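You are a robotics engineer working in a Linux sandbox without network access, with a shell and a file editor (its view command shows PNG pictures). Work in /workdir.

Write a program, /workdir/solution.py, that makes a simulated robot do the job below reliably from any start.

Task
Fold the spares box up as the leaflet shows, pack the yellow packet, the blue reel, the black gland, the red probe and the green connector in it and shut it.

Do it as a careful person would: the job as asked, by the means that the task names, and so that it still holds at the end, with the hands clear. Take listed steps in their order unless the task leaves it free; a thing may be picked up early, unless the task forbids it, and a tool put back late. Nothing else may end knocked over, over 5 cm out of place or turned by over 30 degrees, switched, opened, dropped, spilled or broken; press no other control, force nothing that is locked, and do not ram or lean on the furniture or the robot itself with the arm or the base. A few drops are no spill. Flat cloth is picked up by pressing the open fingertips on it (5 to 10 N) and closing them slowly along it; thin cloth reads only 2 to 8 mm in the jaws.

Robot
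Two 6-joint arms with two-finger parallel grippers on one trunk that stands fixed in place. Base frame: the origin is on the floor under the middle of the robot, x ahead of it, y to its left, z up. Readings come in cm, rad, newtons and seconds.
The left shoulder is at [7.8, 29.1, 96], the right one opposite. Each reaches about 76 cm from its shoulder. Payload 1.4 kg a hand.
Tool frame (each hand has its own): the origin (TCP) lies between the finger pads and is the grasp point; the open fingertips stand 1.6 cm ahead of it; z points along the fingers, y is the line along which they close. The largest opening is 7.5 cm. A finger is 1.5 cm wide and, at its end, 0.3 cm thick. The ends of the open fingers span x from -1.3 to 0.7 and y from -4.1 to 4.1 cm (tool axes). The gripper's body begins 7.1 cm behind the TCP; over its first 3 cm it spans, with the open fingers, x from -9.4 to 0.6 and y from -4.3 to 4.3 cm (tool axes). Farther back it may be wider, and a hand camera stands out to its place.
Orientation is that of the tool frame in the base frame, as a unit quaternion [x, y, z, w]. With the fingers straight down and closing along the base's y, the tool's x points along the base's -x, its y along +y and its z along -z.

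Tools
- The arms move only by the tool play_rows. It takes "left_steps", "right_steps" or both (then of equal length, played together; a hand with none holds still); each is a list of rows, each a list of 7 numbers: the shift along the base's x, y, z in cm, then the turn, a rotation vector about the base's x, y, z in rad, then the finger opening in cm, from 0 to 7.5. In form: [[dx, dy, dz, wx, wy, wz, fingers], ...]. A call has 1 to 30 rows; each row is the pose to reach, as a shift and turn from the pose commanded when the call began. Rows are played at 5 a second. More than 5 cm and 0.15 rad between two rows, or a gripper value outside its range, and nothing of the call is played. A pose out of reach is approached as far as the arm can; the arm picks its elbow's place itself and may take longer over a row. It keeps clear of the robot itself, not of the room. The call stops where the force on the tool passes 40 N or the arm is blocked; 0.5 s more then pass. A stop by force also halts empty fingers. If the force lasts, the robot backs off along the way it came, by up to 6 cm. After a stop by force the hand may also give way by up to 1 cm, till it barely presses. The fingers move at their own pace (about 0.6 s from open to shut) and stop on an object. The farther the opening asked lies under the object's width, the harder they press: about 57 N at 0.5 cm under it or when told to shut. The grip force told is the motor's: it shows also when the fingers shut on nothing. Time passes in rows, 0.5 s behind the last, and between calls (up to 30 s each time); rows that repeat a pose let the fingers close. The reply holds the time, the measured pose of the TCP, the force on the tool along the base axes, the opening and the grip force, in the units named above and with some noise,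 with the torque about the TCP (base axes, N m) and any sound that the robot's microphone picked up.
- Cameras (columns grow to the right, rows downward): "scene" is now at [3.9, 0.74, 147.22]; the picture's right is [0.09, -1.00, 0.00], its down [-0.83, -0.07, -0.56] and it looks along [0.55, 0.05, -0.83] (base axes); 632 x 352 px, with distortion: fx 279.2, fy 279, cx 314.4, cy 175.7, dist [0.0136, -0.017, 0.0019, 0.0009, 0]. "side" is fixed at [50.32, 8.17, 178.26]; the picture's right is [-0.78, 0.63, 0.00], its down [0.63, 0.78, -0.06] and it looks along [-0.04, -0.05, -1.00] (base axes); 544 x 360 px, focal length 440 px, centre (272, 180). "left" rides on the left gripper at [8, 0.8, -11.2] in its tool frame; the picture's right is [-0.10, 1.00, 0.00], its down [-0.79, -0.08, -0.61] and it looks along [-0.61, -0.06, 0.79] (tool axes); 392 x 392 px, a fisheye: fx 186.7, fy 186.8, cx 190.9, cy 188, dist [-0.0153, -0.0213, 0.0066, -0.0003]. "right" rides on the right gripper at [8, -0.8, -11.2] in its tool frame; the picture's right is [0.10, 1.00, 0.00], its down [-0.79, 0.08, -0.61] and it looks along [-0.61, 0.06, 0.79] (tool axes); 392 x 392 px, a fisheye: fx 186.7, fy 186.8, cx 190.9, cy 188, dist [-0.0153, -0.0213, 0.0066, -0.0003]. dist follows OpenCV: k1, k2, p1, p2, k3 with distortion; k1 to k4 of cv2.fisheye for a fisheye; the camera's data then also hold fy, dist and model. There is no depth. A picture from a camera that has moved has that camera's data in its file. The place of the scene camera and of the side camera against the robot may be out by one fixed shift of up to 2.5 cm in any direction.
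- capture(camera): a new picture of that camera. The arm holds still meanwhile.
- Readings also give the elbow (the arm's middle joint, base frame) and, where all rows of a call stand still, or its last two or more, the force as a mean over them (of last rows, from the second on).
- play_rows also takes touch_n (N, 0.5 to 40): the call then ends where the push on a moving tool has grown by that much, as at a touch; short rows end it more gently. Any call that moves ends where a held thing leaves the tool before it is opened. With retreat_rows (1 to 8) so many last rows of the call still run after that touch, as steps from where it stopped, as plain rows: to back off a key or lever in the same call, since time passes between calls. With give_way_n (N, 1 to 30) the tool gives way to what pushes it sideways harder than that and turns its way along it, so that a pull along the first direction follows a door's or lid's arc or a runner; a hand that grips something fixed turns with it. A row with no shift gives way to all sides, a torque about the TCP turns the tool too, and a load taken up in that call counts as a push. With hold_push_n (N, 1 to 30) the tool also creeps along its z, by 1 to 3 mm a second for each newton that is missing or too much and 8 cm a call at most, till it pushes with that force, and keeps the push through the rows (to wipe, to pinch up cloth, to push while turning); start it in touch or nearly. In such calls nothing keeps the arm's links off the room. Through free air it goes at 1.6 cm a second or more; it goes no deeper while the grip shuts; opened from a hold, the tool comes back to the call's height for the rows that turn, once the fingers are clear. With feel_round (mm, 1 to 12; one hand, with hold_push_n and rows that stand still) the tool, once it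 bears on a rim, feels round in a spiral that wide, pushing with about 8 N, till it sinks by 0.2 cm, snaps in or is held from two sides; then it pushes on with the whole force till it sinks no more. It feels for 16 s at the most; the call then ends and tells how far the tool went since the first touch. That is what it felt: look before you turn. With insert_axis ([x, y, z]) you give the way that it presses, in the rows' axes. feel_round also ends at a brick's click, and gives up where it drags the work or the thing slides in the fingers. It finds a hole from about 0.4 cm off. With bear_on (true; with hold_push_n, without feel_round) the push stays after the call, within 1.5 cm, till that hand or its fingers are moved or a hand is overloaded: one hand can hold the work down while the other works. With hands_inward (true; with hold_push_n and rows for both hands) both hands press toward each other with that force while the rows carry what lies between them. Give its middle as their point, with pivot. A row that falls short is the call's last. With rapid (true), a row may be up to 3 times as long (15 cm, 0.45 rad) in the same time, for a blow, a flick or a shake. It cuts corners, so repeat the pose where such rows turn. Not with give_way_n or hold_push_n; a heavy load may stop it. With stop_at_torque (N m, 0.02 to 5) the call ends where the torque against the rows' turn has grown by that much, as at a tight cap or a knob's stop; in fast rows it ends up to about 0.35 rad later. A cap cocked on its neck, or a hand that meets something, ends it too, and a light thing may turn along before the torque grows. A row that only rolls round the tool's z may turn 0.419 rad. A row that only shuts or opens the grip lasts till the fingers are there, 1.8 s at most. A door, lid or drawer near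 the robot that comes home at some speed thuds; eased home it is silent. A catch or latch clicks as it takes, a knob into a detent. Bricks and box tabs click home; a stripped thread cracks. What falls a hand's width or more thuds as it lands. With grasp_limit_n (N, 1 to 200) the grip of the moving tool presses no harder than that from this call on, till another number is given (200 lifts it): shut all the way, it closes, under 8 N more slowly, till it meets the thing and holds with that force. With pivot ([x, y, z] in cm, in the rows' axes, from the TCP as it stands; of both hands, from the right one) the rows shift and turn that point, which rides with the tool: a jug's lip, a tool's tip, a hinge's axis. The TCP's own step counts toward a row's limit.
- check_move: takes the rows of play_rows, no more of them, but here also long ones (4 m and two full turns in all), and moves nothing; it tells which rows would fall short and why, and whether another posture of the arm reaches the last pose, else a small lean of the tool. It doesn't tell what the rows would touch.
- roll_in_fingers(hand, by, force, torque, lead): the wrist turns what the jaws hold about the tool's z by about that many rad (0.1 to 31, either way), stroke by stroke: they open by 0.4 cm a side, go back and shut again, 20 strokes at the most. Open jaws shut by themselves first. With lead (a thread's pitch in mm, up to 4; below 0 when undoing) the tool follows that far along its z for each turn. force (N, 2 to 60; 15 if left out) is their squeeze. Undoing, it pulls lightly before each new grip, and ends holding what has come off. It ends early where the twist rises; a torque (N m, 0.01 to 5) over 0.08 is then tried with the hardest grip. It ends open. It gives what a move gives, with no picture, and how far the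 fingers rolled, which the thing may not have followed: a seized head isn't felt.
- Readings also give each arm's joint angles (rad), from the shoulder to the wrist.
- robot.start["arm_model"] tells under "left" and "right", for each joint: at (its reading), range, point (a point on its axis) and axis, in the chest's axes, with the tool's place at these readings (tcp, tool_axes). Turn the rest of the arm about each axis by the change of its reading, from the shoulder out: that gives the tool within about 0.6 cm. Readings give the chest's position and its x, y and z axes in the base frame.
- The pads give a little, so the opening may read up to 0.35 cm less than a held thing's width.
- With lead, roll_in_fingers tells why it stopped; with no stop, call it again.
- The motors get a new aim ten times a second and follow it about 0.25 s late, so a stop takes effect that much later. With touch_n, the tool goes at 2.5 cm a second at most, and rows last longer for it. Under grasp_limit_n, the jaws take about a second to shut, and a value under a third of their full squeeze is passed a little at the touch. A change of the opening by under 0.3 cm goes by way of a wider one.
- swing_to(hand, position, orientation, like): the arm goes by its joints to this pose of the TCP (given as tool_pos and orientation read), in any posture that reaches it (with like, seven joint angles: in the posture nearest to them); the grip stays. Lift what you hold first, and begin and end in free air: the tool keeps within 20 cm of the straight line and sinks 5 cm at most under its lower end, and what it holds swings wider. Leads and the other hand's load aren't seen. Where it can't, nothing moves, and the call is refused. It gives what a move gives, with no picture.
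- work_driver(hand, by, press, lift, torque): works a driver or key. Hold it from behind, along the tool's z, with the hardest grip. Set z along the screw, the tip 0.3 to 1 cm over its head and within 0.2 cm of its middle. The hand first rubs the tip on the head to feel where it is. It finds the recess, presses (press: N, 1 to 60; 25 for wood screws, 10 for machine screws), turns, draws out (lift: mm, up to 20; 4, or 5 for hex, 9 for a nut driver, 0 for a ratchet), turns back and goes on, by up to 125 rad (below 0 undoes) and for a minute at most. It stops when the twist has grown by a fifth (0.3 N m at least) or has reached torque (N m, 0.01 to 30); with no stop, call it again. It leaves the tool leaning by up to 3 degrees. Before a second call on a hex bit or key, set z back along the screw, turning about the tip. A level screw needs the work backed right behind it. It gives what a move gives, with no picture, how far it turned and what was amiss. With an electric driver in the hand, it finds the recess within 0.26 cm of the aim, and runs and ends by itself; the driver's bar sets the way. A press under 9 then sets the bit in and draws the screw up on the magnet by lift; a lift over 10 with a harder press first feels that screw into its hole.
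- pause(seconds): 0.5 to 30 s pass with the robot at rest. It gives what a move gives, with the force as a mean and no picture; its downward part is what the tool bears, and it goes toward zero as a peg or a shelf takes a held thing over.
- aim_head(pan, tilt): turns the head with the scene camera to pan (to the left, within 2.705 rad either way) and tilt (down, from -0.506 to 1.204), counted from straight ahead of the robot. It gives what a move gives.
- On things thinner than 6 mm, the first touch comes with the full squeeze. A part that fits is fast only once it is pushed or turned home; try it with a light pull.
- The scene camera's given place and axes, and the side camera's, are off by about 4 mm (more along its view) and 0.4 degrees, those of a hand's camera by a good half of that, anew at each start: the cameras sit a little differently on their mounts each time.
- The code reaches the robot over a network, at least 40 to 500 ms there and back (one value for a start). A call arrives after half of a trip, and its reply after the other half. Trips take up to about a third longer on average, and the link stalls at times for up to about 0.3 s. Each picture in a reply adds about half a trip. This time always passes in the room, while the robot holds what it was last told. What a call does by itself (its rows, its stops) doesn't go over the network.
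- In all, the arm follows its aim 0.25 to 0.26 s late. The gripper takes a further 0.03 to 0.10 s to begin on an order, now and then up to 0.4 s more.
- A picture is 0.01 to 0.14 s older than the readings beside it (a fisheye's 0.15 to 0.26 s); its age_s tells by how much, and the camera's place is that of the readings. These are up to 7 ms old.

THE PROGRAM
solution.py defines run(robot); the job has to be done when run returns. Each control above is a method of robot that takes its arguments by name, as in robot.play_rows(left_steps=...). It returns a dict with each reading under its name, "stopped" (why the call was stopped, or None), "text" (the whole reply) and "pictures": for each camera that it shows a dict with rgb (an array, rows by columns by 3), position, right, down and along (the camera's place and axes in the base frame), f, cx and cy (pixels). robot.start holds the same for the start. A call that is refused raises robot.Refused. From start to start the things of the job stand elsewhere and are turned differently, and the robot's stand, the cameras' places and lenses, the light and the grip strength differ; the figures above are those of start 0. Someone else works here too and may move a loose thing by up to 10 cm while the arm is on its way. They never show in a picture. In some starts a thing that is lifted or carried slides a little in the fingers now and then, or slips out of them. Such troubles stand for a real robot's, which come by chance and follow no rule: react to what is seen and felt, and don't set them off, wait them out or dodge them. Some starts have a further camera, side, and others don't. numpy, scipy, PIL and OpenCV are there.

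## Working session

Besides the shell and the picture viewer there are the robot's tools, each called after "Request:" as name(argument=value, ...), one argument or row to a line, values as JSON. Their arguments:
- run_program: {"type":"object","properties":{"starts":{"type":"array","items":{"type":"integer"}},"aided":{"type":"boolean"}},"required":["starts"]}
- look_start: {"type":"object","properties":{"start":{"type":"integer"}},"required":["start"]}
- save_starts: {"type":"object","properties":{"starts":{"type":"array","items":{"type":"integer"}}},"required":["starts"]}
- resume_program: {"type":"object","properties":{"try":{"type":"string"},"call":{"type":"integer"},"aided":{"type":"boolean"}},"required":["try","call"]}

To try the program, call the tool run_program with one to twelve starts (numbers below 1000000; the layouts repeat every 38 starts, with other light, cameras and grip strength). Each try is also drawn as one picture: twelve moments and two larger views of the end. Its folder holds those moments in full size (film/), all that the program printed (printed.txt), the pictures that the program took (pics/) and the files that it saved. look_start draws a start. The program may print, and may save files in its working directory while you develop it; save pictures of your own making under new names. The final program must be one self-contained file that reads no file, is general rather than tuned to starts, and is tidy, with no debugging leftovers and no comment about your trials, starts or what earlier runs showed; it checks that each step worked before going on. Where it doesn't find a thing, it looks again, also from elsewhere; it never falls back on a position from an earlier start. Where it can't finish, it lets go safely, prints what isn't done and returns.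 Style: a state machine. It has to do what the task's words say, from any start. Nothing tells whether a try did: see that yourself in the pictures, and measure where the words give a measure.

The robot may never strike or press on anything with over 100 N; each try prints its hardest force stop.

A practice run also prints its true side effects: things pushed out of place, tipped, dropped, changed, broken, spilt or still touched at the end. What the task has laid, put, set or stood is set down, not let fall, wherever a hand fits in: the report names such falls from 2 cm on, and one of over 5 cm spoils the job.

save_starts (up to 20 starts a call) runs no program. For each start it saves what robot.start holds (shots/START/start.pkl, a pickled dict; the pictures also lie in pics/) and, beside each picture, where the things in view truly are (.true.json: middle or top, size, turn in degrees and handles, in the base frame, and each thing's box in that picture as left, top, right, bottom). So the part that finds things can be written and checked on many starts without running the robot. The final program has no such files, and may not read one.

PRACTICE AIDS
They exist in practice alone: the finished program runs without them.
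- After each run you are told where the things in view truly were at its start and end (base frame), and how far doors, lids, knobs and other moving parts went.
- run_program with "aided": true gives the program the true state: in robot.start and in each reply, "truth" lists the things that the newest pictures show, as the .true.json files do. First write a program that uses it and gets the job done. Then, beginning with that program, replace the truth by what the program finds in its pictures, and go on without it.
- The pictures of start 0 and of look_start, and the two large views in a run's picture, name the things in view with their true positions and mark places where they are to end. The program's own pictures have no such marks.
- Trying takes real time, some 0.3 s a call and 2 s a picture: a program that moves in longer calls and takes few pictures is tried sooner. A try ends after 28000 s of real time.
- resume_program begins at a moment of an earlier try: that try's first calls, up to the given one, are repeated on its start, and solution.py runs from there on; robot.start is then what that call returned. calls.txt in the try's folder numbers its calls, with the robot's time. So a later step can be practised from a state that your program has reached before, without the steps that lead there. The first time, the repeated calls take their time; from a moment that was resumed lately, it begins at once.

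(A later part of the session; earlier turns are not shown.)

Request:
run_program(
  starts=[105,92,79,80,32,71,58,54,68,36],
  aided=true,
)

```text
start 105: the program ran to its end; ended at 586 s after 291 calls; force stops 0; side effects: none; picture: runs/071_start105/film.png
truly, at the start (base frame, cm): spares box middle [45.7, -9.7, 72.1], turned -173.0 degrees; yellow packet middle [57.2, 13.2, 73.0], turned -139.0 degrees; spares box inside top [45.7, -9.8, 72.3], turned -173.0 degrees; blue reel middle [60.9, 21.1, 72.9], turned 78.0 degrees; black gland middle [39.0, 24.4, 73.1], turned 165.0 degrees; red probe middle [62.6, -42.2, 73.0], turned -105.0 degrees; green connector middle [33.2, -25.1, 73.0], turned -71.0 degrees; spares box right back ear middle [35.3, -20.7, 72.1], turned to 0.0 degrees (shut 90.0, open 0.0); spares box right side middle [34.1, -11.1, 72.1], turned to 0.0 degrees (shut 90.0, open 0.0); spares box back wall middle [46.9, -19.3, 72.1], turned to -0.0 degrees (shut 90.0, open 0.0); spares box right lid wing middle [37.5, -30.0, 72.1], turned to 0.0 degrees (shut 90.0, open 0.0); spares box right front ear middle [32.9, -1.4, 72.1], turned to -0.0 degrees (shut 90.0, open 0.0); spares box lid middle [48.0, -28.4, 72.1], turned to -0.0 degrees (shut 90.0, open 0.0); spares box front wall middle [44.5, 0.0, 72.1], turned to -0.0 degrees (shut 90.0, open 0.0); spares box wall top middle [44.2, 2.9, 72.1], turned to -0.0 degrees (shut 90.0, open 0.0); spares box left back ear middle [58.5, -17.9, 72.1], turned to 0.0 degrees (shut 90.0, open 0.0)
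truly, at the end (base frame, cm): spares box middle [40.9, 0.4, 72.1], turned -178.0 degrees; yellow packet middle [52.1, 24.9, 73.0], turned 173.0 degrees; spares box inside top [40.9, 0.2, 72.3], turned -178.0 degrees; blue reel middle [60.9, 21.1, 72.9], turned 78.0 degrees; black gland middle [46.1, 27.8, 73.1], turned 15.0 degrees; red probe middle [62.6, -42.2, 73.0], turned -105.0 degrees; green connector middle [35.0, -40.4, 73.0], turned 160.0 degrees; spares box lid flap middle [42.0, -27.2, 72.2], turned to 0.2 degrees (shut 90.0, open 0.0); spares box wall top middle [40.6, 7.3, 77.3], turned to 82.2 degrees (shut 90.0, open 0.0); spares box right lid wing middle [31.0, -19.2, 72.2], turned to 0.2 degrees (shut 90.0, open 0.0); spares box right front ear middle [34.4, 7.0, 74.7], turned to 89.6 degrees (shut 90.0, open 0.0); spares box front wall middle [40.6, 7.6, 74.7], turned to 89.5 degrees (shut 90.0, open 0.0); spares box lid middle [41.6, -18.5, 72.2], turned to -0.1 degrees (shut 90.0, open 0.0); spares box inner wall middle [40.6, 6.9, 74.8], turned to 96.9 degrees (shut 90.0, open 0.0); spares box left front ear middle [46.8, 7.5, 74.7], turned to 89.6 degrees (shut 90.0, open 0.0); spares box right side middle [31.8, 0.0, 74.7], turned to 90.5 degrees (shut 90.0, open 0.0)
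truly, parts that move: spares box right back ear turns from 90 (shut) to 0 (open) degrees: 0 at the start, -30.8 to 172 on the way, 92.3 at the end; spares box right side turns from 90 (shut) to 0 (open) degrees: 0 at the start, 0 to 149.1 on the way, 90.5 at the end; spares box back wall turns from 90 (shut) to 0 (open) degrees: -0 at the start, -0.1 to 1.1 on the way, 0.1 at the end; spares box right lid wing turns from 90 (shut) to 0 (open) degrees: 0 at the start, 0 to 0.3 on the way, 0.2 at the end; spares box right front ear turns from 90 (shut) to 0 (open) degrees: -0 at the start, -30.4 to 172 on the way, 89.6 at the end; spares box lid turns from 90 (shut) to 0 (open) degrees: -0 at the start, -0.2 to -0 on the way, -0.1 at the end; spares box front wall turns from 90 (shut) to 0 (open) degrees: -0 at the start, -0.1 to 90.6 on the way, 89.5 at the end; spares box wall top turns from 90 (shut) to 0 (open) degrees: -0 at the start, -0.1 to 98 on the way, 82.2 at the end

start 92: the program ran to its end; ended at 893 s after 384 calls; force stops 0; side effects: none; picture: runs/071_start92/film.png
truly, at the start (base frame, cm): spares box middle [46.2, -10.8, 72.1], turned 170.0 degrees; yellow packet middle [36.5, 21.9, 73.0], turned -141.0 degrees; spares box inside top [46.1, -11.0, 72.3], turned 170.0 degrees; blue reel middle [51.8, 19.7, 72.9], turned -176.0 degrees; black gland middle [58.6, 22.4, 73.1], turned 3.0 degrees; red probe middle [56.0, -41.7, 73.0], turned 170.0 degrees; green connector middle [42.5, -54.4, 73.0], turned -51.0 degrees; spares box right lid wing middle [32.3, -27.8, 72.1], turned to 0.0 degrees (shut 90.0, open 0.0); spares box right back ear middle [32.9, -18.2, 72.1], turned to 0.0 degrees (shut 90.0, open 0.0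); spares box lid middle [42.8, -29.4, 72.1], turned to -0.0 degrees (shut 90.0, open 0.0); spares box back wall middle [44.4, -20.4, 72.1], turned to -0.0 degrees (shut 90.0, open 0.0); spares box right side middle [34.6, -8.7, 72.1], turned to 0.0 degrees (shut 90.0, open 0.0); spares box lid flap middle [41.3, -38.0, 72.1], turned to 0.0 degrees (shut 90.0, open 0.0); spares box left lid wing middle [53.2, -31.6, 72.1], turned to 0.0 degrees (shut 90.0, open 0.0); spares box left back ear middle [56.0, -22.4, 72.1], turned to 0.0 degrees (shut 90.0, open 0.0); spares box right front ear middle [36.4, 0.9, 72.1], turned to -0.0 degrees (shut 90.0, open 0.0)
truly, at the end (base frame, cm): spares box middle [41.0, 0.3, 72.1], turned -179.0 degrees; yellow packet middle [49.9, -48.4, 73.0], turned 157.0 degrees; spares box inside top [41.0, 0.1, 72.3], turned -179.0 degrees; blue reel middle [51.0, 26.0, 72.9], turned 179.0 degrees; black gland middle [57.2, 18.3, 73.1], turned -49.0 degrees; red probe middle [36.6, -47.0, 73.0], turned 61.0 degrees; green connector middle [42.5, -54.4, 73.0], turned -51.0 degrees; spares box lid flap middle [41.3, -27.4, 72.2], turned to 0.2 degrees (shut 90.0, open 0.0); spares box wall top middle [41.0, 7.1, 77.3], turned to 81.7 degrees (shut 90.0, open 0.0); spares box right lid wing middle [30.6, -19.0, 72.2], turned to 0.3 degrees (shut 90.0, open 0.0); spares box right front ear middle [34.8, 7.1, 74.7], turned to 89.6 degrees (shut 90.0, open 0.0); spares box lid middle [41.2, -18.6, 72.2], turned to -0.2 degrees (shut 90.0, open 0.0); spares box front wall middle [41.0, 7.5, 74.7], turned to 89.5 degrees (shut 90.0, open 0.0); spares box inner wall middle [41.0, 6.8, 74.8], turned to 97.5 degrees (shut 90.0, open 0.0); spares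 box left front ear middle [47.2, 7.2, 74.7], turned to 89.6 degrees (shut 90.0, open 0.0); spares box left lid wing middle [51.8, -18.8, 72.2], turned to 0.2 degrees (shut 90.0, open 0.0)
truly, parts that move: spares box right lid wing turns from 90 (shut) to 0 (open) degrees: 0 at the start, 0 to 0.4 on the way, 0.3 at the end; spares box right back ear turns from 90 (shut) to 0 (open) degrees: 0 at the start, -35.3 to 172 on the way, 94.4 at the end; spares box lid turns from 90 (shut) to 0 (open) degrees: -0 at the start, -0.3 to 0.1 on the way, -0.2 at the end; spares box back wall turns from 90 (shut) to 0 (open) degrees: -0 at the start, -0.6 to 0.8 on the way, 0.1 at the end; spares box right side turns from 90 (shut) to 0 (open) degrees: 0 at the start, 0 to 150.3 on the way, 90.1 at the end; spares box lid flap turns from 90 (shut) to 0 (open) degrees: 0 at the start, 0 to 0.2 on the way, 0.2 at the end; spares box left lid wing turns from 90 (shut) to 0 (open) degrees: 0 at the start, 0 to 0.3 on the way, 0.2 at the end; spares box left back ear turns from 90 (shut) to 0 (open) degrees: 0 at the start, -26.9 to 172 on the way, 94.4 at the end

start 79: the program ran to its end; ended at 595 s after 301 calls; force stops 0; side effects: none; picture: runs/071_start79/film.png
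truly, at the start (base frame, cm): spares box middle [47.5, -8.0, 72.1], turned 172.0 degrees; yellow packet middle [48.1, 21.7, 73.0], turned 170.0 degrees; spares box inside top [47.5, -8.1, 72.3], turned 172.0 degrees; blue reel middle [67.6, 25.9, 72.9], turned 129.0 degrees; black gland middle [38.8, 31.0, 73.1], turned 31.0 degrees; red probe middle [49.3, -44.8, 73.0], turned 78.0 degrees; green connector middle [64.2, -25.7, 73.0], turned 59.0 degrees; spares box right back ear middle [34.5, -15.9, 72.1], turned to 0.0 degrees (shut 90.0, open 0.0); spares box right lid wing middle [34.3, -25.5, 72.1], turned to 0.0 degrees (shut 90.0, open 0.0); spares box back wall middle [46.1, -17.6, 72.1], turned to -0.0 degrees (shut 90.0, open 0.0); spares box lid middle [44.8, -26.7, 72.1], turned to 0.0 degrees (shut 90.0, open 0.0); spares box right side middle [35.9, -6.3, 72.1], turned to 0.0 degrees (shut 90.0, open 0.0); spares box right front ear middle [37.3, 3.3, 72.1], turned to -0.0 degrees (shut 90.0, open 0.0); spares box lid flap middle [43.6, -35.4, 72.1], turned to 0.0 degrees (shut 90.0, open 0.0); spares box inner wall middle [49.7, 7.3, 72.1], turned to -0.0 degrees (shut 90.0, open 0.0); spares box wall top middle [49.3, 4.5, 72.1], turned to -0.0 degrees (shut 90.0, open 0.0)
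truly, at the end (base frame, cm): spares box middle [40.1, 0.6, 72.1], turned -177.0 degrees; yellow packet middle [53.3, 26.8, 73.0], turned 175.0 degrees; spares box inside top [40.1, 0.4, 72.3], turned -177.0 degrees; blue reel middle [67.6, 25.9, 72.9], turned 129.0 degrees; black gland middle [38.8, 31.0, 73.1], turned 31.0 degrees; red probe middle [49.3, -44.8, 73.0], turned 78.0 degrees; green connector middle [38.7, -43.2, 73.0], turned -22.0 degrees; spares box lid flap middle [41.5, -27.1, 72.2], turned to 0.2 degrees (shut 90.0, open 0.0); spares box wall top middle [39.8, 7.4, 77.3], turned to 82.4 degrees (shut 90.0, open 0.0); spares box right lid wing middle [30.5, -19.2, 72.2], turned to 0.3 degrees (shut 90.0, open 0.0); spares box right front ear middle [33.6, 7.1, 74.7], turned to 89.6 degrees (shut 90.0, open 0.0); spares box lid middle [41.1, -18.3, 72.2], turned to -0.0 degrees (shut 90.0, open 0.0); spares box front wall middle [39.8, 7.7, 74.7], turned to 89.5 degrees (shut 90.0, open 0.0); spares box inner wall middle [39.8, 7.0, 74.8], turned to 96.8 degrees (shut 90.0, open 0.0); spares box left front ear middle [46.0, 7.7, 74.7], turned to 89.6 degrees (shut 90.0, open 0.0); spares box left lid wing middle [51.7, -18.1, 72.2], turned to 0.2 degrees (shut 90.0, open 0.0)
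truly, parts that move: spares box right back ear turns from 90 (shut) to 0 (open) degrees: 0 at the start, -32.1 to 171.7 on the way, 95.3 at the end; spares box right lid wing turns from 90 (shut) to 0 (open) degrees: 0 at the start, 0 to 0.4 on the way, 0.3 at the end; spares box back wall turns from 90 (shut) to 0 (open) degrees: -0 at the start, -0.6 to 1.5 on the way, 0 at the end; spares box lid turns from 90 (shut) to 0 (open) degrees: 0 at the start, -0.2 to 0.1 on the way, -0 at the end; spares box right side turns from 90 (shut) to 0 (open) degrees: 0 at the start, 0 to 149.4 on the way, 89.9 at the end; spares box right front ear turns from 90 (shut) to 0 (open) degrees: -0 at the start, -31.6 to 172 on the way, 89.6 at the end; spares box lid flap turns from 90 (shut) to 0 (open) degrees: 0 at the start, 0 to 0.2 on the way, 0.2 at the end; spares box inner wall turns from 90 (shut) to 0 (open) degrees: -0 at the start, -0.6 to 113.5 on the way, 96.8 at the end

start 80: the program ran to its end; ended at 523 s after 267 calls; force stops 0; side effects: none; picture: runs/071_start80/film.png
truly, at the start (base frame, cm): spares box middle [45.5, 9.5, 72.1], turned 178.0 degrees; yellow packet middle [31.2, 33.9, 73.0], turned -114.0 degrees; spares box inside top [45.5, 9.3, 72.3], turned 178.0 degrees; blue reel middle [38.8, 44.4, 72.9], turned 144.0 degrees; black gland middle [27.8, 24.5, 73.1], turned 121.0 degrees; red probe middle [30.0, -19.5, 73.0], turned 112.0 degrees; green connector middle [55.4, -29.2, 73.0], turned -83.0 degrees; spares box right front ear middle [34.3, 19.7, 72.1], turned to -0.0 degrees (shut 90.0, open 0.0); spares box inner wall middle [46.2, 24.9, 72.1], turned to -0.0 degrees (shut 90.0, open 0.0); spares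 box wall top middle [46.1, 22.1, 72.1], turned to -0.0 degrees (shut 90.0, open 0.0); spares box front wall middle [45.9, 19.2, 72.1], turned to -0.0 degrees (shut 90.0, open 0.0); spares box right side middle [33.8, 10.0, 72.1], turned to 0.0 degrees (shut 90.0, open 0.0); spares box right lid wing middle [34.1, -9.3, 72.1], turned to 0.0 degrees (shut 90.0, open 0.0); spares box right back ear middle [33.4, 0.3, 72.1], turned to 0.0 degrees (shut 90.0, open 0.0); spares box left front ear middle [57.6, 18.7, 72.1], turned to -0.0 degrees (shut 90.0, open 0.0); spares box lid middle [44.7, -9.4, 72.1], turned to -0.0 degrees (shut 90.0, open 0.0)
truly, at the end (base frame, cm): spares box middle [40.3, 0.5, 72.1], turned -179.0 degrees; yellow packet middle [31.2, 33.9, 73.0], turned -114.0 degrees; spares box inside top [40.3, 0.3, 72.3], turned -179.0 degrees; blue reel middle [38.8, 44.4, 72.9], turned 144.0 degrees; black gland middle [41.4, 34.3, 73.1], turned 98.0 degrees; red probe middle [33.4, -39.0, 73.0], turned 72.0 degrees; green connector middle [55.4, -29.2, 73.0], turned -83.0 degrees; spares box lid flap middle [40.9, -27.2, 72.2], turned to 0.1 degrees (shut 90.0, open 0.0); spares box wall top middle [40.2, 7.3, 77.3], turned to 81.4 degrees (shut 90.0, open 0.0); spares box right lid wing middle [30.1, -19.0, 72.2], turned to 0.2 degrees (shut 90.0, open 0.0); spares box right front ear middle [34.0, 7.2, 74.7], turned to 89.6 degrees (shut 90.0, open 0.0); spares box front wall middle [40.2, 7.7, 74.7], turned to 89.5 degrees (shut 90.0, open 0.0); spares box lid middle [40.7, -18.4, 72.2], turned to -0.1 degrees (shut 90.0, open 0.0); spares box inner wall middle [40.2, 6.9, 74.8], turned to 97.7 degrees (shut 90.0, open 0.0); surge arrester socket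 middle [37.0, -48.5, 74.3], turned -83.0 degrees; spares box left front ear middle [46.4, 7.5, 74.7], turned to 89.6 degrees (shut 90.0, open 0.0)
truly, parts that move: spares box right front ear turns from 90 (shut) to 0 (open) degrees: -0 at the start, -33.4 to 172 on the way, 89.6 at the end; spares box inner wall turns from 90 (shut) to 0 (open) degrees: -0 at the start, -1 to 113.7 on the way, 97.7 at the end; spares box wall top turns from 90 (shut) to 0 (open) degrees: -0 at the start, -0.1 to 98.3 on the way, 81.4 at the end; spares box front wall turns from 90 (shut) to 0 (open) degrees: -0 at the start, -0.1 to 90.6 on the way, 89.5 at the end; spares box right side turns from 90 (shut) to 0 (open) degrees: 0 at the start, 0 to 149.9 on the way, 90.5 at the end; spares box right lid wing turns from 90 (shut) to 0 (open) degrees: 0 at the start, 0 to 0.3 on the way, 0.2 at the end; spares box right back ear turns from 90 (shut) to 0 (open) degrees: 0 at the start, -33.9 to 172 on the way, 92.2 at the end; spares box left front ear turns from 90 (shut) to 0 (open) degrees: -0 at the start, -20.1 to 171.6 on the way, 89.6 at the end

start 32: the program ran to its end; ended at 695 s after 344 calls; force stops 0; side effects: none; picture: runs/071_start32/film.png
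truly, at the start (base frame, cm): spares box middle [44.3, 5.6, 72.1], turned 174.0 degrees; yellow packet middle [27.8, 6.6, 73.0], turned 90.0 degrees; spares box inside top [44.3, 5.4, 72.3], turned 174.0 degrees; blue reel middle [57.0, 26.1, 72.9], turned -75.0 degrees; black gland middle [45.0, 33.5, 73.1], turned -119.0 degrees; red probe middle [44.6, -39.3, 73.0], turned -161.0 degrees; green connector middle [36.7, -29.5, 73.0], turned 146.0 degrees; spares box right front ear middle [33.7, 16.5, 72.1], turned to -0.0 degrees (shut 90.0, open 0.0); spares box front wall middle [45.3, 15.2, 72.1], turned to -0.0 degrees (shut 90.0, open 0.0); spares box right side middle [32.7, 6.8, 72.1], turned to 0.0 degrees (shut 90.0, open 0.0); spares box wall top middle [45.6, 18.1, 72.1], turned to -0.0 degrees (shut 90.0, open 0.0); spares box inner wall middle [45.9, 20.9, 72.1], turned to -0.0 degrees (shut 90.0, open 0.0); spares box right lid wing middle [31.8, -12.5, 72.1], turned to 0.0 degrees (shut 90.0, open 0.0); spares box right back ear middle [31.7, -2.9, 72.1], turned to 0.0 degrees (shut 90.0, open 0.0); spares box lid middle [42.4, -13.3, 72.1], turned to -0.0 degrees (shut 90.0, open 0.0); spares box back wall middle [43.3, -4.1, 72.1], turned to -0.0 degrees (shut 90.0, open 0.0)
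truly, at the end (base frame, cm): spares box middle [40.5, 0.1, 72.1], turned -177.0 degrees; yellow packet middle [35.3, 32.0, 73.0], turned -177.0 degrees; spares box inside top [40.5, 0.0, 72.3], turned -177.0 degrees; blue reel middle [57.0, 26.1, 72.9], turned -75.0 degrees; black gland middle [45.0, 33.5, 73.1], turned -119.0 degrees; red probe middle [44.6, -39.3, 73.0], turned -161.0 degrees; green connector middle [34.0, -38.3, 73.0], turned 164.0 degrees; spares box lid flap middle [42.0, -27.5, 72.2], turned to 0.3 degrees (shut 90.0, open 0.0); spares box wall top middle [40.1, 7.0, 77.3], turned to 80.4 degrees (shut 90.0, open 0.0); spares box right lid wing middle [30.9, -19.7, 72.2], turned to 0.2 degrees (shut 90.0, open 0.0); spares box right front ear middle [33.9, 6.6, 74.7], turned to 89.6 degrees (shut 90.0, open 0.0); spares box front wall middle [40.1, 7.3, 74.7], turned to 89.5 degrees (shut 90.0, open 0.0); spares box lid middle [41.5, -18.8, 72.2], turned to -0.2 degrees (shut 90.0, open 0.0); spares box inner wall middle [40.1, 6.6, 74.9], turned to 98.7 degrees (shut 90.0, open 0.0); spares box left front ear middle [46.3, 7.3, 74.7], turned to 89.6 degrees (shut 90.0, open 0.0); spares box left lid wing middle [52.1, -18.5, 72.2], turned to 0.2 degrees (shut 90.0, open 0.0)
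truly, parts that move: spares box right front ear turns from 90 (shut) to 0 (open) degrees: -0 at the start, -31.3 to 172 on the way, 89.6 at the end; spares box front wall turns from 90 (shut) to 0 (open) degrees: -0 at the start, -0.2 to 90.6 on the way, 89.5 at the end; spares box right side turns from 90 (shut) to 0 (open) degrees: 0 at the start, 0 to 149.3 on the way, 90.4 at the end; spares box wall top turns from 90 (shut) to 0 (open) degrees: -0 at the start, -0.1 to 98.2 on the way, 80.4 at the end; spares box inner wall turns from 90 (shut) to 0 (open) degrees: -0 at the start, -0.4 to 114.1 on the way, 98.7 at the end; spares box right lid wing turns from 90 (shut) to 0 (open) degrees: 0 at the start, 0 to 0.3 on the way, 0.2 at the end; spares box right back ear turns from 90 (shut) to 0 (open) degrees: 0 at the start, -31.8 to 171.7 on the way, 90.9 at the end; spares box lid turns from 90 (shut) to 0 (open) degrees: -0 at the start, -0.3 to 0.1 on the way, -0.2 at the end

start 71: the program ran to its end; ended at 604 s after 286 calls; force stops 0; side effects: none; picture: runs/071_start71/film.png
truly, at the start (base frame, cm): spares box middle [39.9, 2.1, 72.1], turned -176.0 degrees; yellow packet middle [37.2, 27.1, 73.0], turned 24.0 degrees; spares box inside top [39.9, 1.9, 72.3], turned -176.0 degrees; blue reel middle [60.2, 26.9, 72.9], turned -42.0 degrees; black gland middle [33.8, 36.4, 73.1], turned 178.0 degrees; red probe middle [52.7, -43.5, 73.0], turned 3.0 degrees; green connector middle [60.2, -18.3, 73.0], turned -63.0 degrees; spares box right front ear middle [27.5, 11.0, 72.1], turned to -0.0 degrees (shut 90.0, open 0.0); spares box inner wall middle [38.8, 17.5, 72.1], turned to -0.0 degrees (shut 90.0, open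 0.0); spares box wall top middle [39.0, 14.7, 72.1], turned to -0.0 degrees (shut 90.0, open 0.0); spares box front wall middle [39.2, 11.8, 72.1], turned to -0.0 degrees (shut 90.0, open 0.0); surge arrester socket middle [37.0, -58.5, 74.3], turned -83.0 degrees; spares box right side middle [28.2, 1.3, 72.1], turned to 0.0 degrees (shut 90.0, open 0.0); black plug-in fuse middle [35.0, -66.0, 73.1], turned -86.0 degrees; spares box left front ear middle [50.9, 12.7, 72.1], turned to -0.0 degrees (shut 90.0, open 0.0); spares box lid flap middle [41.9, -25.5, 72.1], turned to 0.0 degrees (shut 90.0, open 0.0)
truly, at the end (base frame, cm): spares box middle [40.2, 0.2, 72.2], turned -179.0 degrees; yellow packet middle [44.2, 32.0, 73.0], turned 4.0 degrees; spares box inside top [40.2, 0.0, 72.3], turned -179.0 degrees; blue reel middle [60.2, 26.9, 72.9], turned -42.0 degrees; black gland middle [33.8, 36.4, 73.1], turned 178.0 degrees; red probe middle [52.7, -43.5, 73.0], turned 3.0 degrees; green connector middle [53.0, -32.0, 73.0], turned -95.0 degrees; spares box lid flap middle [40.9, -27.5, 72.2], turned to 0.2 degrees (shut 90.0, open 0.0); spares box wall top middle [40.1, 7.0, 77.3], turned to 82.1 degrees (shut 90.0, open 0.0); spares box right lid wing middle [30.0, -19.3, 72.2], turned to 0.3 degrees (shut 90.0, open 0.0); spares box right front ear middle [33.9, 6.9, 74.7], turned to 89.6 degrees (shut 90.0, open 0.0); spares box front wall middle [40.0, 7.4, 74.7], turned to 89.5 degrees (shut 90.0, open 0.0); spares box lid middle [40.7, -18.7, 72.2], turned to -0.1 degrees (shut 90.0, open 0.0); spares box inner wall middle [40.1, 6.7, 74.8], turned to 97.1 degrees (shut 90.0, open 0.0); spares box left front ear middle [46.3, 7.2, 74.7], turned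 to 89.6 degrees (shut 90.0, open 0.0); spares box left lid wing middle [51.3, -18.8, 72.2], turned to 0.2 degrees (shut 90.0, open 0.0)
truly, parts that move: spares box right front ear turns from 90 (shut) to 0 (open) degrees: -0 at the start, -33 to 172 on the way, 89.6 at the end; spares box inner wall turns from 90 (shut) to 0 (open) degrees: -0 at the start, -1.1 to 113.7 on the way, 97.1 at the end; spares box wall top turns from 90 (shut) to 0 (open) degrees: -0 at the start, -0.1 to 98.3 on the way, 82.1 at the end; spares box front wall turns from 90 (shut) to 0 (open) degrees: -0 at the start, -0.2 to 90.6 on the way, 89.5 at the end; spares box right side turns from 90 (shut) to 0 (open) degrees: 0 at the start, 0 to 149.8 on the way, 90.5 at the end; spares box left front ear turns from 90 (shut) to 0 (open) degrees: -0 at the start, -22.5 to 171.4 on the way, 89.6 at the end; spares box lid flap turns from 90 (shut) to 0 (open) degrees: 0 at the start, 0 to 0.2 on the way, 0.2 at the end; spares box right lid wing turns from 90 (shut) to 0 (open) degrees: 0 at the start, 0 to 0.3 on the way, 0.3 at the end

start 58: the program ran to its end; ended at 806 s after 333 calls; force stops 1, the hardest at 40 N; side effects: none; picture: runs/071_start58/film.png
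truly, at the start (base frame, cm): spares box middle [45.8, -5.1, 72.1], turned 177.0 degrees; yellow packet middle [66.1, 14.8, 73.0], turned -94.0 degrees; spares box inside top [45.8, -5.3, 72.3], turned 177.0 degrees; blue reel middle [38.8, 20.2, 72.9], turned -172.0 degrees; black gland middle [31.5, 15.6, 73.1], turned 74.0 degrees; red probe middle [32.6, -38.9, 73.0], turned 98.0 degrees; green connector middle [40.8, -43.1, 73.0], turned -74.0 degrees; spares box right front ear middle [34.6, 5.2, 72.1], turned to -0.0 degrees (shut 90.0, open 0.0); spares box inner wall middle [46.5, 10.4, 72.1], turned to -0.0 degrees (shut 90.0, open 0.0); spares box right lid wing middle [34.3, -23.8, 72.1], turned to 0.0 degrees (shut 90.0, open 0.0); spares box wall top middle [46.4, 7.5, 72.1], turned to -0.0 degrees (shut 90.0, open 0.0); spares box right side middle [34.1, -4.5, 72.1], turned to 0.0 degrees (shut 90.0, open 0.0); spares box front wall middle [46.2, 4.6, 72.1], turned to -0.0 degrees (shut 90.0, open 0.0); spares box right back ear middle [33.6, -14.2, 72.1], turned to 0.0 degrees (shut 90.0, open 0.0); spares box lid middle [44.9, -24.0, 72.1], turned to -0.0 degrees (shut 90.0, open 0.0); spares box back wall middle [45.3, -14.8, 72.1], turned to -0.0 degrees (shut 90.0, open 0.0)
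truly, at the end (base frame, cm): spares box middle [39.9, -1.2, 72.1], turned -178.0 degrees; yellow packet middle [52.5, 25.2, 73.0], turned -28.0 degrees; spares box inside top [39.9, -1.4, 72.3], turned -178.0 degrees; blue reel middle [56.7, 19.2, 72.9], turned 175.0 degrees; black gland middle [51.6, -42.3, 73.1], turned -16.0 degrees; red probe middle [32.6, -38.9, 73.0], turned 98.0 degrees; green connector middle [40.8, -43.1, 73.0], turned -74.0 degrees; spares box lid flap middle [41.0, -28.9, 72.2], turned to 0.2 degrees (shut 90.0, open 0.0); spares box wall top middle [39.6, 5.6, 77.3], turned to 82.3 degrees (shut 90.0, open 0.0); spares box right lid wing middle [30.0, -20.8, 72.2], turned to 0.3 degrees (shut 90.0, open 0.0); spares box right front ear middle [33.5, 5.4, 74.7], turned to 89.6 degrees (shut 90.0, open 0.0); spares box front wall middle [39.6, 6.0, 74.7], turned to 89.5 degrees (shut 90.0, open 0.0); spares box lid middle [40.6, -20.1, 72.2], turned to -0.2 degrees (shut 90.0, open 0.0); spares box inner wall middle [39.6, 5.3, 74.8], turned to 96.9 degrees (shut 90.0, open 0.0); spares box left front ear middle [45.9, 5.9, 74.7], turned to 89.6 degrees (shut 90.0, open 0.0); spares box right side middle [30.8, -1.6, 74.7], turned to 90.8 degrees (shut 90.0, open 0.0)
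truly, parts that move: spares box right front ear turns from 90 (shut) to 0 (open) degrees: -0 at the start, -33.1 to 172 on the way, 89.6 at the end; spares box inner wall turns from 90 (shut) to 0 (open) degrees: -0 at the start, -1 to 112.9 on the way, 96.9 at the end; spares box right lid wing turns from 90 (shut) to 0 (open) degrees: 0 at the start, 0 to 0.3 on the way, 0.3 at the end; spares box wall top turns from 90 (shut) to 0 (open) degrees: -0 at the start, -0.2 to 97.5 on the way, 82.3 at the end; spares box right side turns from 90 (shut) to 0 (open) degrees: 0 at the start, 0 to 149.8 on the way, 90.8 at the end; spares box front wall turns from 90 (shut) to 0 (open) degrees: -0 at the start, -0.2 to 90.8 on the way, 89.5 at the end; spares box right back ear turns from 90 (shut) to 0 (open) degrees: 0 at the start, -33.6 to 172 on the way, 96.5 at the end; spares box lid turns from 90 (shut) to 0 (open) degrees: -0 at the start, -0.2 to -0 on the way, -0.2 at the end

start 54: the program ran to its end; ended at 777 s after 363 calls; force stops 1, the hardest at 40 N; side effects: none; picture: runs/071_start54/film.png
truly, at the start (base frame, cm): spares box middle [46.2, -10.8, 72.1], turned 170.0 degrees; yellow packet middle [36.5, 21.9, 73.0], turned -141.0 degrees; spares box inside top [46.1, -11.0, 72.3], turned 170.0 degrees; blue reel middle [51.8, 19.7, 72.9], turned -176.0 degrees; black gland middle [58.6, 22.4, 73.1], turned 3.0 degrees; red probe middle [56.0, -41.7, 73.0], turned 170.0 degrees; green connector middle [42.5, -54.4, 73.0], turned -51.0 degrees; spares box lid flap middle [41.3, -38.0, 72.1], turned to 0.0 degrees (shut 90.0, open 0.0); spares box right lid wing middle [32.3, -27.8, 72.1], turned to 0.0 degrees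 (shut 90.0, open 0.0); surge arrester socket middle [42.0, -68.5, 74.3], turned -83.0 degrees; spares box lid middle [42.8, -29.4, 72.1], turned to -0.0 degrees (shut 90.0, open 0.0); black plug-in fuse middle [40.0, -76.0, 73.1], turned -86.0 degrees; spares box right back ear middle [32.9, -18.2, 72.1], turned to 0.0 degrees (shut 90.0, open 0.0); spares box left lid wing middle [53.2, -31.6, 72.1], turned to 0.0 degrees (shut 90.0, open 0.0); red plug-in fuse middle [40.0, -82.0, 73.1], turned -98.0 degrees; spares box back wall middle [44.4, -20.4, 72.1], turned to -0.0 degrees (shut 90.0, open 0.0)
truly, at the end (base frame, cm): spares box middle [39.7, 0.2, 72.1], turned -177.0 degrees; yellow packet middle [36.0, -46.9, 73.0], turned 153.0 degrees; spares box inside top [39.7, 0.1, 72.3], turned -177.0 degrees; blue reel middle [51.5, 26.3, 72.9], turned 180.0 degrees; black gland middle [59.3, 19.7, 73.1], turned -46.0 degrees; red probe middle [56.0, -41.7, 73.0], turned 170.0 degrees; green connector middle [42.5, -54.4, 73.0], turned -51.0 degrees; spares box lid flap middle [41.3, -27.4, 72.2], turned to 0.2 degrees (shut 90.0, open 0.0); spares box wall top middle [39.3, 7.1, 77.3], turned to 81.0 degrees (shut 90.0, open 0.0); spares box right lid wing middle [30.2, -19.6, 72.2], turned to 0.3 degrees (shut 90.0, open 0.0); spares box right front ear middle [33.1, 6.7, 74.7], turned to 89.6 degrees (shut 90.0, open 0.0); spares box front wall middle [39.3, 7.4, 74.7], turned to 89.5 degrees (shut 90.0, open 0.0); spares box lid middle [40.8, -18.7, 72.2], turned to -0.0 degrees (shut 90.0, open 0.0); spares box inner wall middle [39.3, 6.7, 74.8], turned to 98.1 degrees (shut 90.0, open 0.0); spares box left front ear middle [45.5, 7.4, 74.7], turned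 to 89.6 degrees (shut 90.0, open 0.0); spares box left lid wing middle [51.4, -18.3, 72.2], turned to 0.2 degrees (shut 90.0, open 0.0)
truly, parts that move: spares box lid flap turns from 90 (shut) to 0 (open) degrees: 0 at the start, 0 to 0.2 on the way, 0.2 at the end; spares box right lid wing turns from 90 (shut) to 0 (open) degrees: 0 at the start, 0 to 0.4 on the way, 0.3 at the end; spares box lid turns from 90 (shut) to 0 (open) degrees: -0 at the start, -0.2 to -0 on the way, -0 at the end; spares box right back ear turns from 90 (shut) to 0 (open) degrees: 0 at the start, -30.1 to 172 on the way, 91.5 at the end; spares box left lid wing turns from 90 (shut) to 0 (open) degrees: 0 at the start, 0 to 0.2 on the way, 0.2 at the end; spares box back wall turns from 90 (shut) to 0 (open) degrees: -0 at the start, -0.4 to 1.5 on the way, 0 at the end; spares box right front ear turns from 90 (shut) to 0 (open) degrees: -0 at the start, -29.6 to 172 on the way, 89.6 at the end; spares box inner wall turns from 90 (shut) to 0 (open) degrees: -0 at the start, -1.2 to 114.2 on the way, 98.1 at the end

start 68: the program ran to its end; ended at 907 s after 388 calls; force stops 0; side effects: none; picture: runs/071_start68/film.png
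truly, at the start (base frame, cm): spares box middle [37.3, -3.8, 72.1], turned 168.0 degrees; yellow packet middle [35.8, 24.9, 73.0], turned 142.0 degrees; spares box inside top [37.2, -4.0, 72.3], turned 168.0 degrees; blue reel middle [56.6, 12.8, 72.9], turned 41.0 degrees; black gland middle [54.0, 25.3, 73.1], turned 27.0 degrees; red probe middle [35.3, -57.1, 73.0], turned -58.0 degrees; green connector middle [28.9, -39.9, 73.0], turned 113.0 degrees; spares box lid middle [33.2, -22.3, 72.1], turned to -0.0 degrees (shut 90.0, open 0.0); spares box right front ear middle [28.0, 8.2, 72.1], turned to -0.0 degrees (shut 90.0, open 0.0); spares box front wall middle [39.4, 5.7, 72.1], turned to -0.0 degrees (shut 90.0, open 0.0); spares box wall top middle [40.0, 8.5, 72.1], turned to -0.0 degrees (shut 90.0, open 0.0); spares box lid flap middle [31.3, -30.8, 72.1], turned to 0.0 degrees (shut 90.0, open 0.0); spares box inner wall middle [40.6, 11.3, 72.1], turned to -0.0 degrees (shut 90.0, open 0.0); spares box back wall middle [35.2, -13.3, 72.1], turned to -0.0 degrees (shut 90.0, open 0.0); spares box right lid wing middle [22.8, -20.3, 72.1], turned to 0.0 degrees (shut 90.0, open 0.0); spares box left lid wing middle [43.5, -24.9, 72.1], turned to 0.0 degrees (shut 90.0, open 0.0)
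truly, at the end (base frame, cm): spares box middle [39.9, 0.1, 72.1], turned -178.0 degrees; yellow packet middle [25.9, 26.3, 73.0], turned 101.0 degrees; spares box inside top [39.9, -0.1, 72.3], turned -178.0 degrees; blue reel middle [55.9, 16.0, 72.9], turned 36.0 degrees; black gland middle [50.5, 23.1, 73.1], turned -13.0 degrees; red probe middle [35.3, -57.1, 73.0], turned -58.0 degrees; green connector middle [28.9, -39.9, 73.0], turned 113.0 degrees; spares box lid flap middle [40.8, -27.5, 72.2], turned to 0.2 degrees (shut 90.0, open 0.0); spares box wall top middle [39.7, 7.0, 77.3], turned to 80.2 degrees (shut 90.0, open 0.0); spares box right lid wing middle [29.9, -19.5, 72.2], turned to 0.2 degrees (shut 90.0, open 0.0); spares box right front ear middle [33.5, 6.7, 74.7], turned to 89.6 degrees (shut 90.0, open 0.0); spares box front wall middle [39.7, 7.3, 74.7], turned to 89.5 degrees (shut 90.0, open 0.0); spares box lid middle [40.5, -18.8, 72.2], turned to -0.2 degrees (shut 90.0, open 0.0); spares box inner wall middle [39.7, 6.6, 74.9], turned to 98.9 degrees (shut 90.0, open 0.0); spares box left front ear middle [45.9, 7.1, 74.7], turned to 89.6 degrees (shut 90.0, open 0.0); spares box left lid wing middle [51.2, -18.8, 72.2], turned to 0.2 degrees (shut 90.0, open 0.0)
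truly, parts that move: spares box lid turns from 90 (shut) to 0 (open) degrees: -0 at the start, -0.2 to 0.1 on the way, -0.2 at the end; spares box right front ear turns from 90 (shut) to 0 (open) degrees: -0 at the start, -35.4 to 172 on the way, 89.6 at the end; spares box front wall turns from 90 (shut) to 0 (open) degrees: -0 at the start, -0.2 to 90.6 on the way, 89.5 at the end; spares box wall top turns from 90 (shut) to 0 (open) degrees: -0 at the start, -0.1 to 98.3 on the way, 80.2 at the end; spares box lid flap turns from 90 (shut) to 0 (open) degrees: 0 at the start, 0 to 0.2 on the way, 0.2 at the end; spares box inner wall turns from 90 (shut) to 0 (open) degrees: -0 at the start, -1.4 to 112.2 on the way, 98.9 at the end; spares box back wall turns from 90 (shut) to 0 (open) degrees: -0 at the start, -0.8 to 2.1 on the way, 0.1 at the end; spares box right lid wing turns from 90 (shut) to 0 (open) degrees: 0 at the start, 0 to 0.3 on the way, 0.2 at the end

start 36: the program ran to its end; ended at 925 s after 435 calls; force stops 0; side effects: none; picture: runs/071_start36/film.png
truly, at the start (base frame, cm): spares box middle [50.0, -20.2, 72.1], turned -28.0 degrees; yellow packet middle [63.5, 19.6, 73.0], turned -40.0 degrees; spares box inside top [50.1, -20.1, 72.3], turned -28.0 degrees; blue reel middle [41.7, 5.9, 72.9], turned 10.0 degrees; black gland middle [40.6, 19.8, 73.1], turned 13.0 degrees; red probe middle [43.4, -52.9, 73.0], turned -30.0 degrees; green connector middle [33.3, -40.9, 73.0], turned -69.0 degrees; spares box left front ear middle [35.1, -23.4, 72.1], turned to -0.0 degrees (shut 90.0, open 0.0); spares box left side middle [39.6, -14.8, 72.1], turned to 0.0 degrees (shut 90.0, open 0.0); spares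 box inner wall middle [42.8, -33.9, 72.1], turned to -0.0 degrees (shut 90.0, open 0.0); spares box wall top middle [44.1, -31.4, 72.1], turned to -0.0 degrees (shut 90.0, open 0.0); spares box front wall middle [45.5, -28.8, 72.1], turned to -0.0 degrees (shut 90.0, open 0.0); spares box left back ear middle [44.1, -6.2, 72.1], turned to 0.0 degrees (shut 90.0, open 0.0); spares box right front ear middle [55.8, -34.3, 72.1], turned to -0.0 degrees (shut 90.0, open 0.0); spares box back wall middle [54.5, -11.6, 72.1], turned to -0.0 degrees (shut 90.0, open 0.0); spares box right side middle [60.4, -25.6, 72.1], turned to 0.0 degrees (shut 90.0, open 0.0)
truly, at the end (base frame, cm): spares box middle [38.9, -6.4, 72.1], turned -2.0 degrees; yellow packet middle [51.2, -46.4, 73.0], turned 161.0 degrees; spares box inside top [38.9, -6.2, 72.3], turned -2.0 degrees; blue reel middle [42.3, -43.6, 72.9], turned -11.0 degrees; black gland middle [53.9, 25.3, 73.1], turned 84.0 degrees; red probe middle [43.4, -52.9, 73.0], turned -30.0 degrees; green connector middle [33.3, -40.9, 73.0], turned -69.0 degrees; spares box lid flap middle [39.7, 21.3, 72.2], turned to 0.2 degrees (shut 90.0, open 0.0); spares box wall top middle [38.7, -13.3, 77.3], turned to 81.4 degrees (shut 90.0, open 0.0); spares box left lid wing middle [28.9, 13.1, 72.2], turned to 0.3 degrees (shut 90.0, open 0.0); spares box left front ear middle [32.5, -13.1, 74.7], turned to 89.6 degrees (shut 90.0, open 0.0); spares box front wall middle [38.7, -13.6, 74.7], turned to 89.5 degrees (shut 90.0, open 0.0); spares box inner wall middle [38.7, -12.9, 74.8], turned to 97.7 degrees (shut 90.0, open 0.0); spares box lid middle [39.5, 12.5, 72.2], turned to -0.1 degrees (shut 90.0, open 0.0); spares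 box right front ear middle [44.9, -13.4, 74.7], turned to 89.6 degrees (shut 90.0, open 0.0); spares box left side middle [29.8, -6.1, 74.7], turned to 90.4 degrees (shut 90.0, open 0.0)
truly, parts that move: spares box left front ear turns from 90 (shut) to 0 (open) degrees: -0 at the start, -33.8 to 168.4 on the way, 89.6 at the end; spares box left side turns from 90 (shut) to 0 (open) degrees: 0 at the start, 0 to 150 on the way, 90.4 at the end; spares box inner wall turns from 90 (shut) to 0 (open) degrees: -0 at the start, -1.4 to 111.4 on the way, 97.7 at the end; spares box wall top turns from 90 (shut) to 0 (open) degrees: -0 at the start, -0.2 to 98.4 on the way, 81.4 at the end; spares box front wall turns from 90 (shut) to 0 (open) degrees: -0 at the start, -0.2 to 90.6 on the way, 89.5 at the end; spares box left back ear turns from 90 (shut) to 0 (open) degrees: 0 at the start, -34.3 to 172 on the way, 93.4 at the end; spares box right front ear turns from 90 (shut) to 0 (open) degrees: -0 at the start, -30.9 to 172 on the way, 89.6 at the end; spares box back wall turns from 90 (shut) to 0 (open) degrees: -0 at the start, -0.2 to 1.3 on the way, 0 at the end
```

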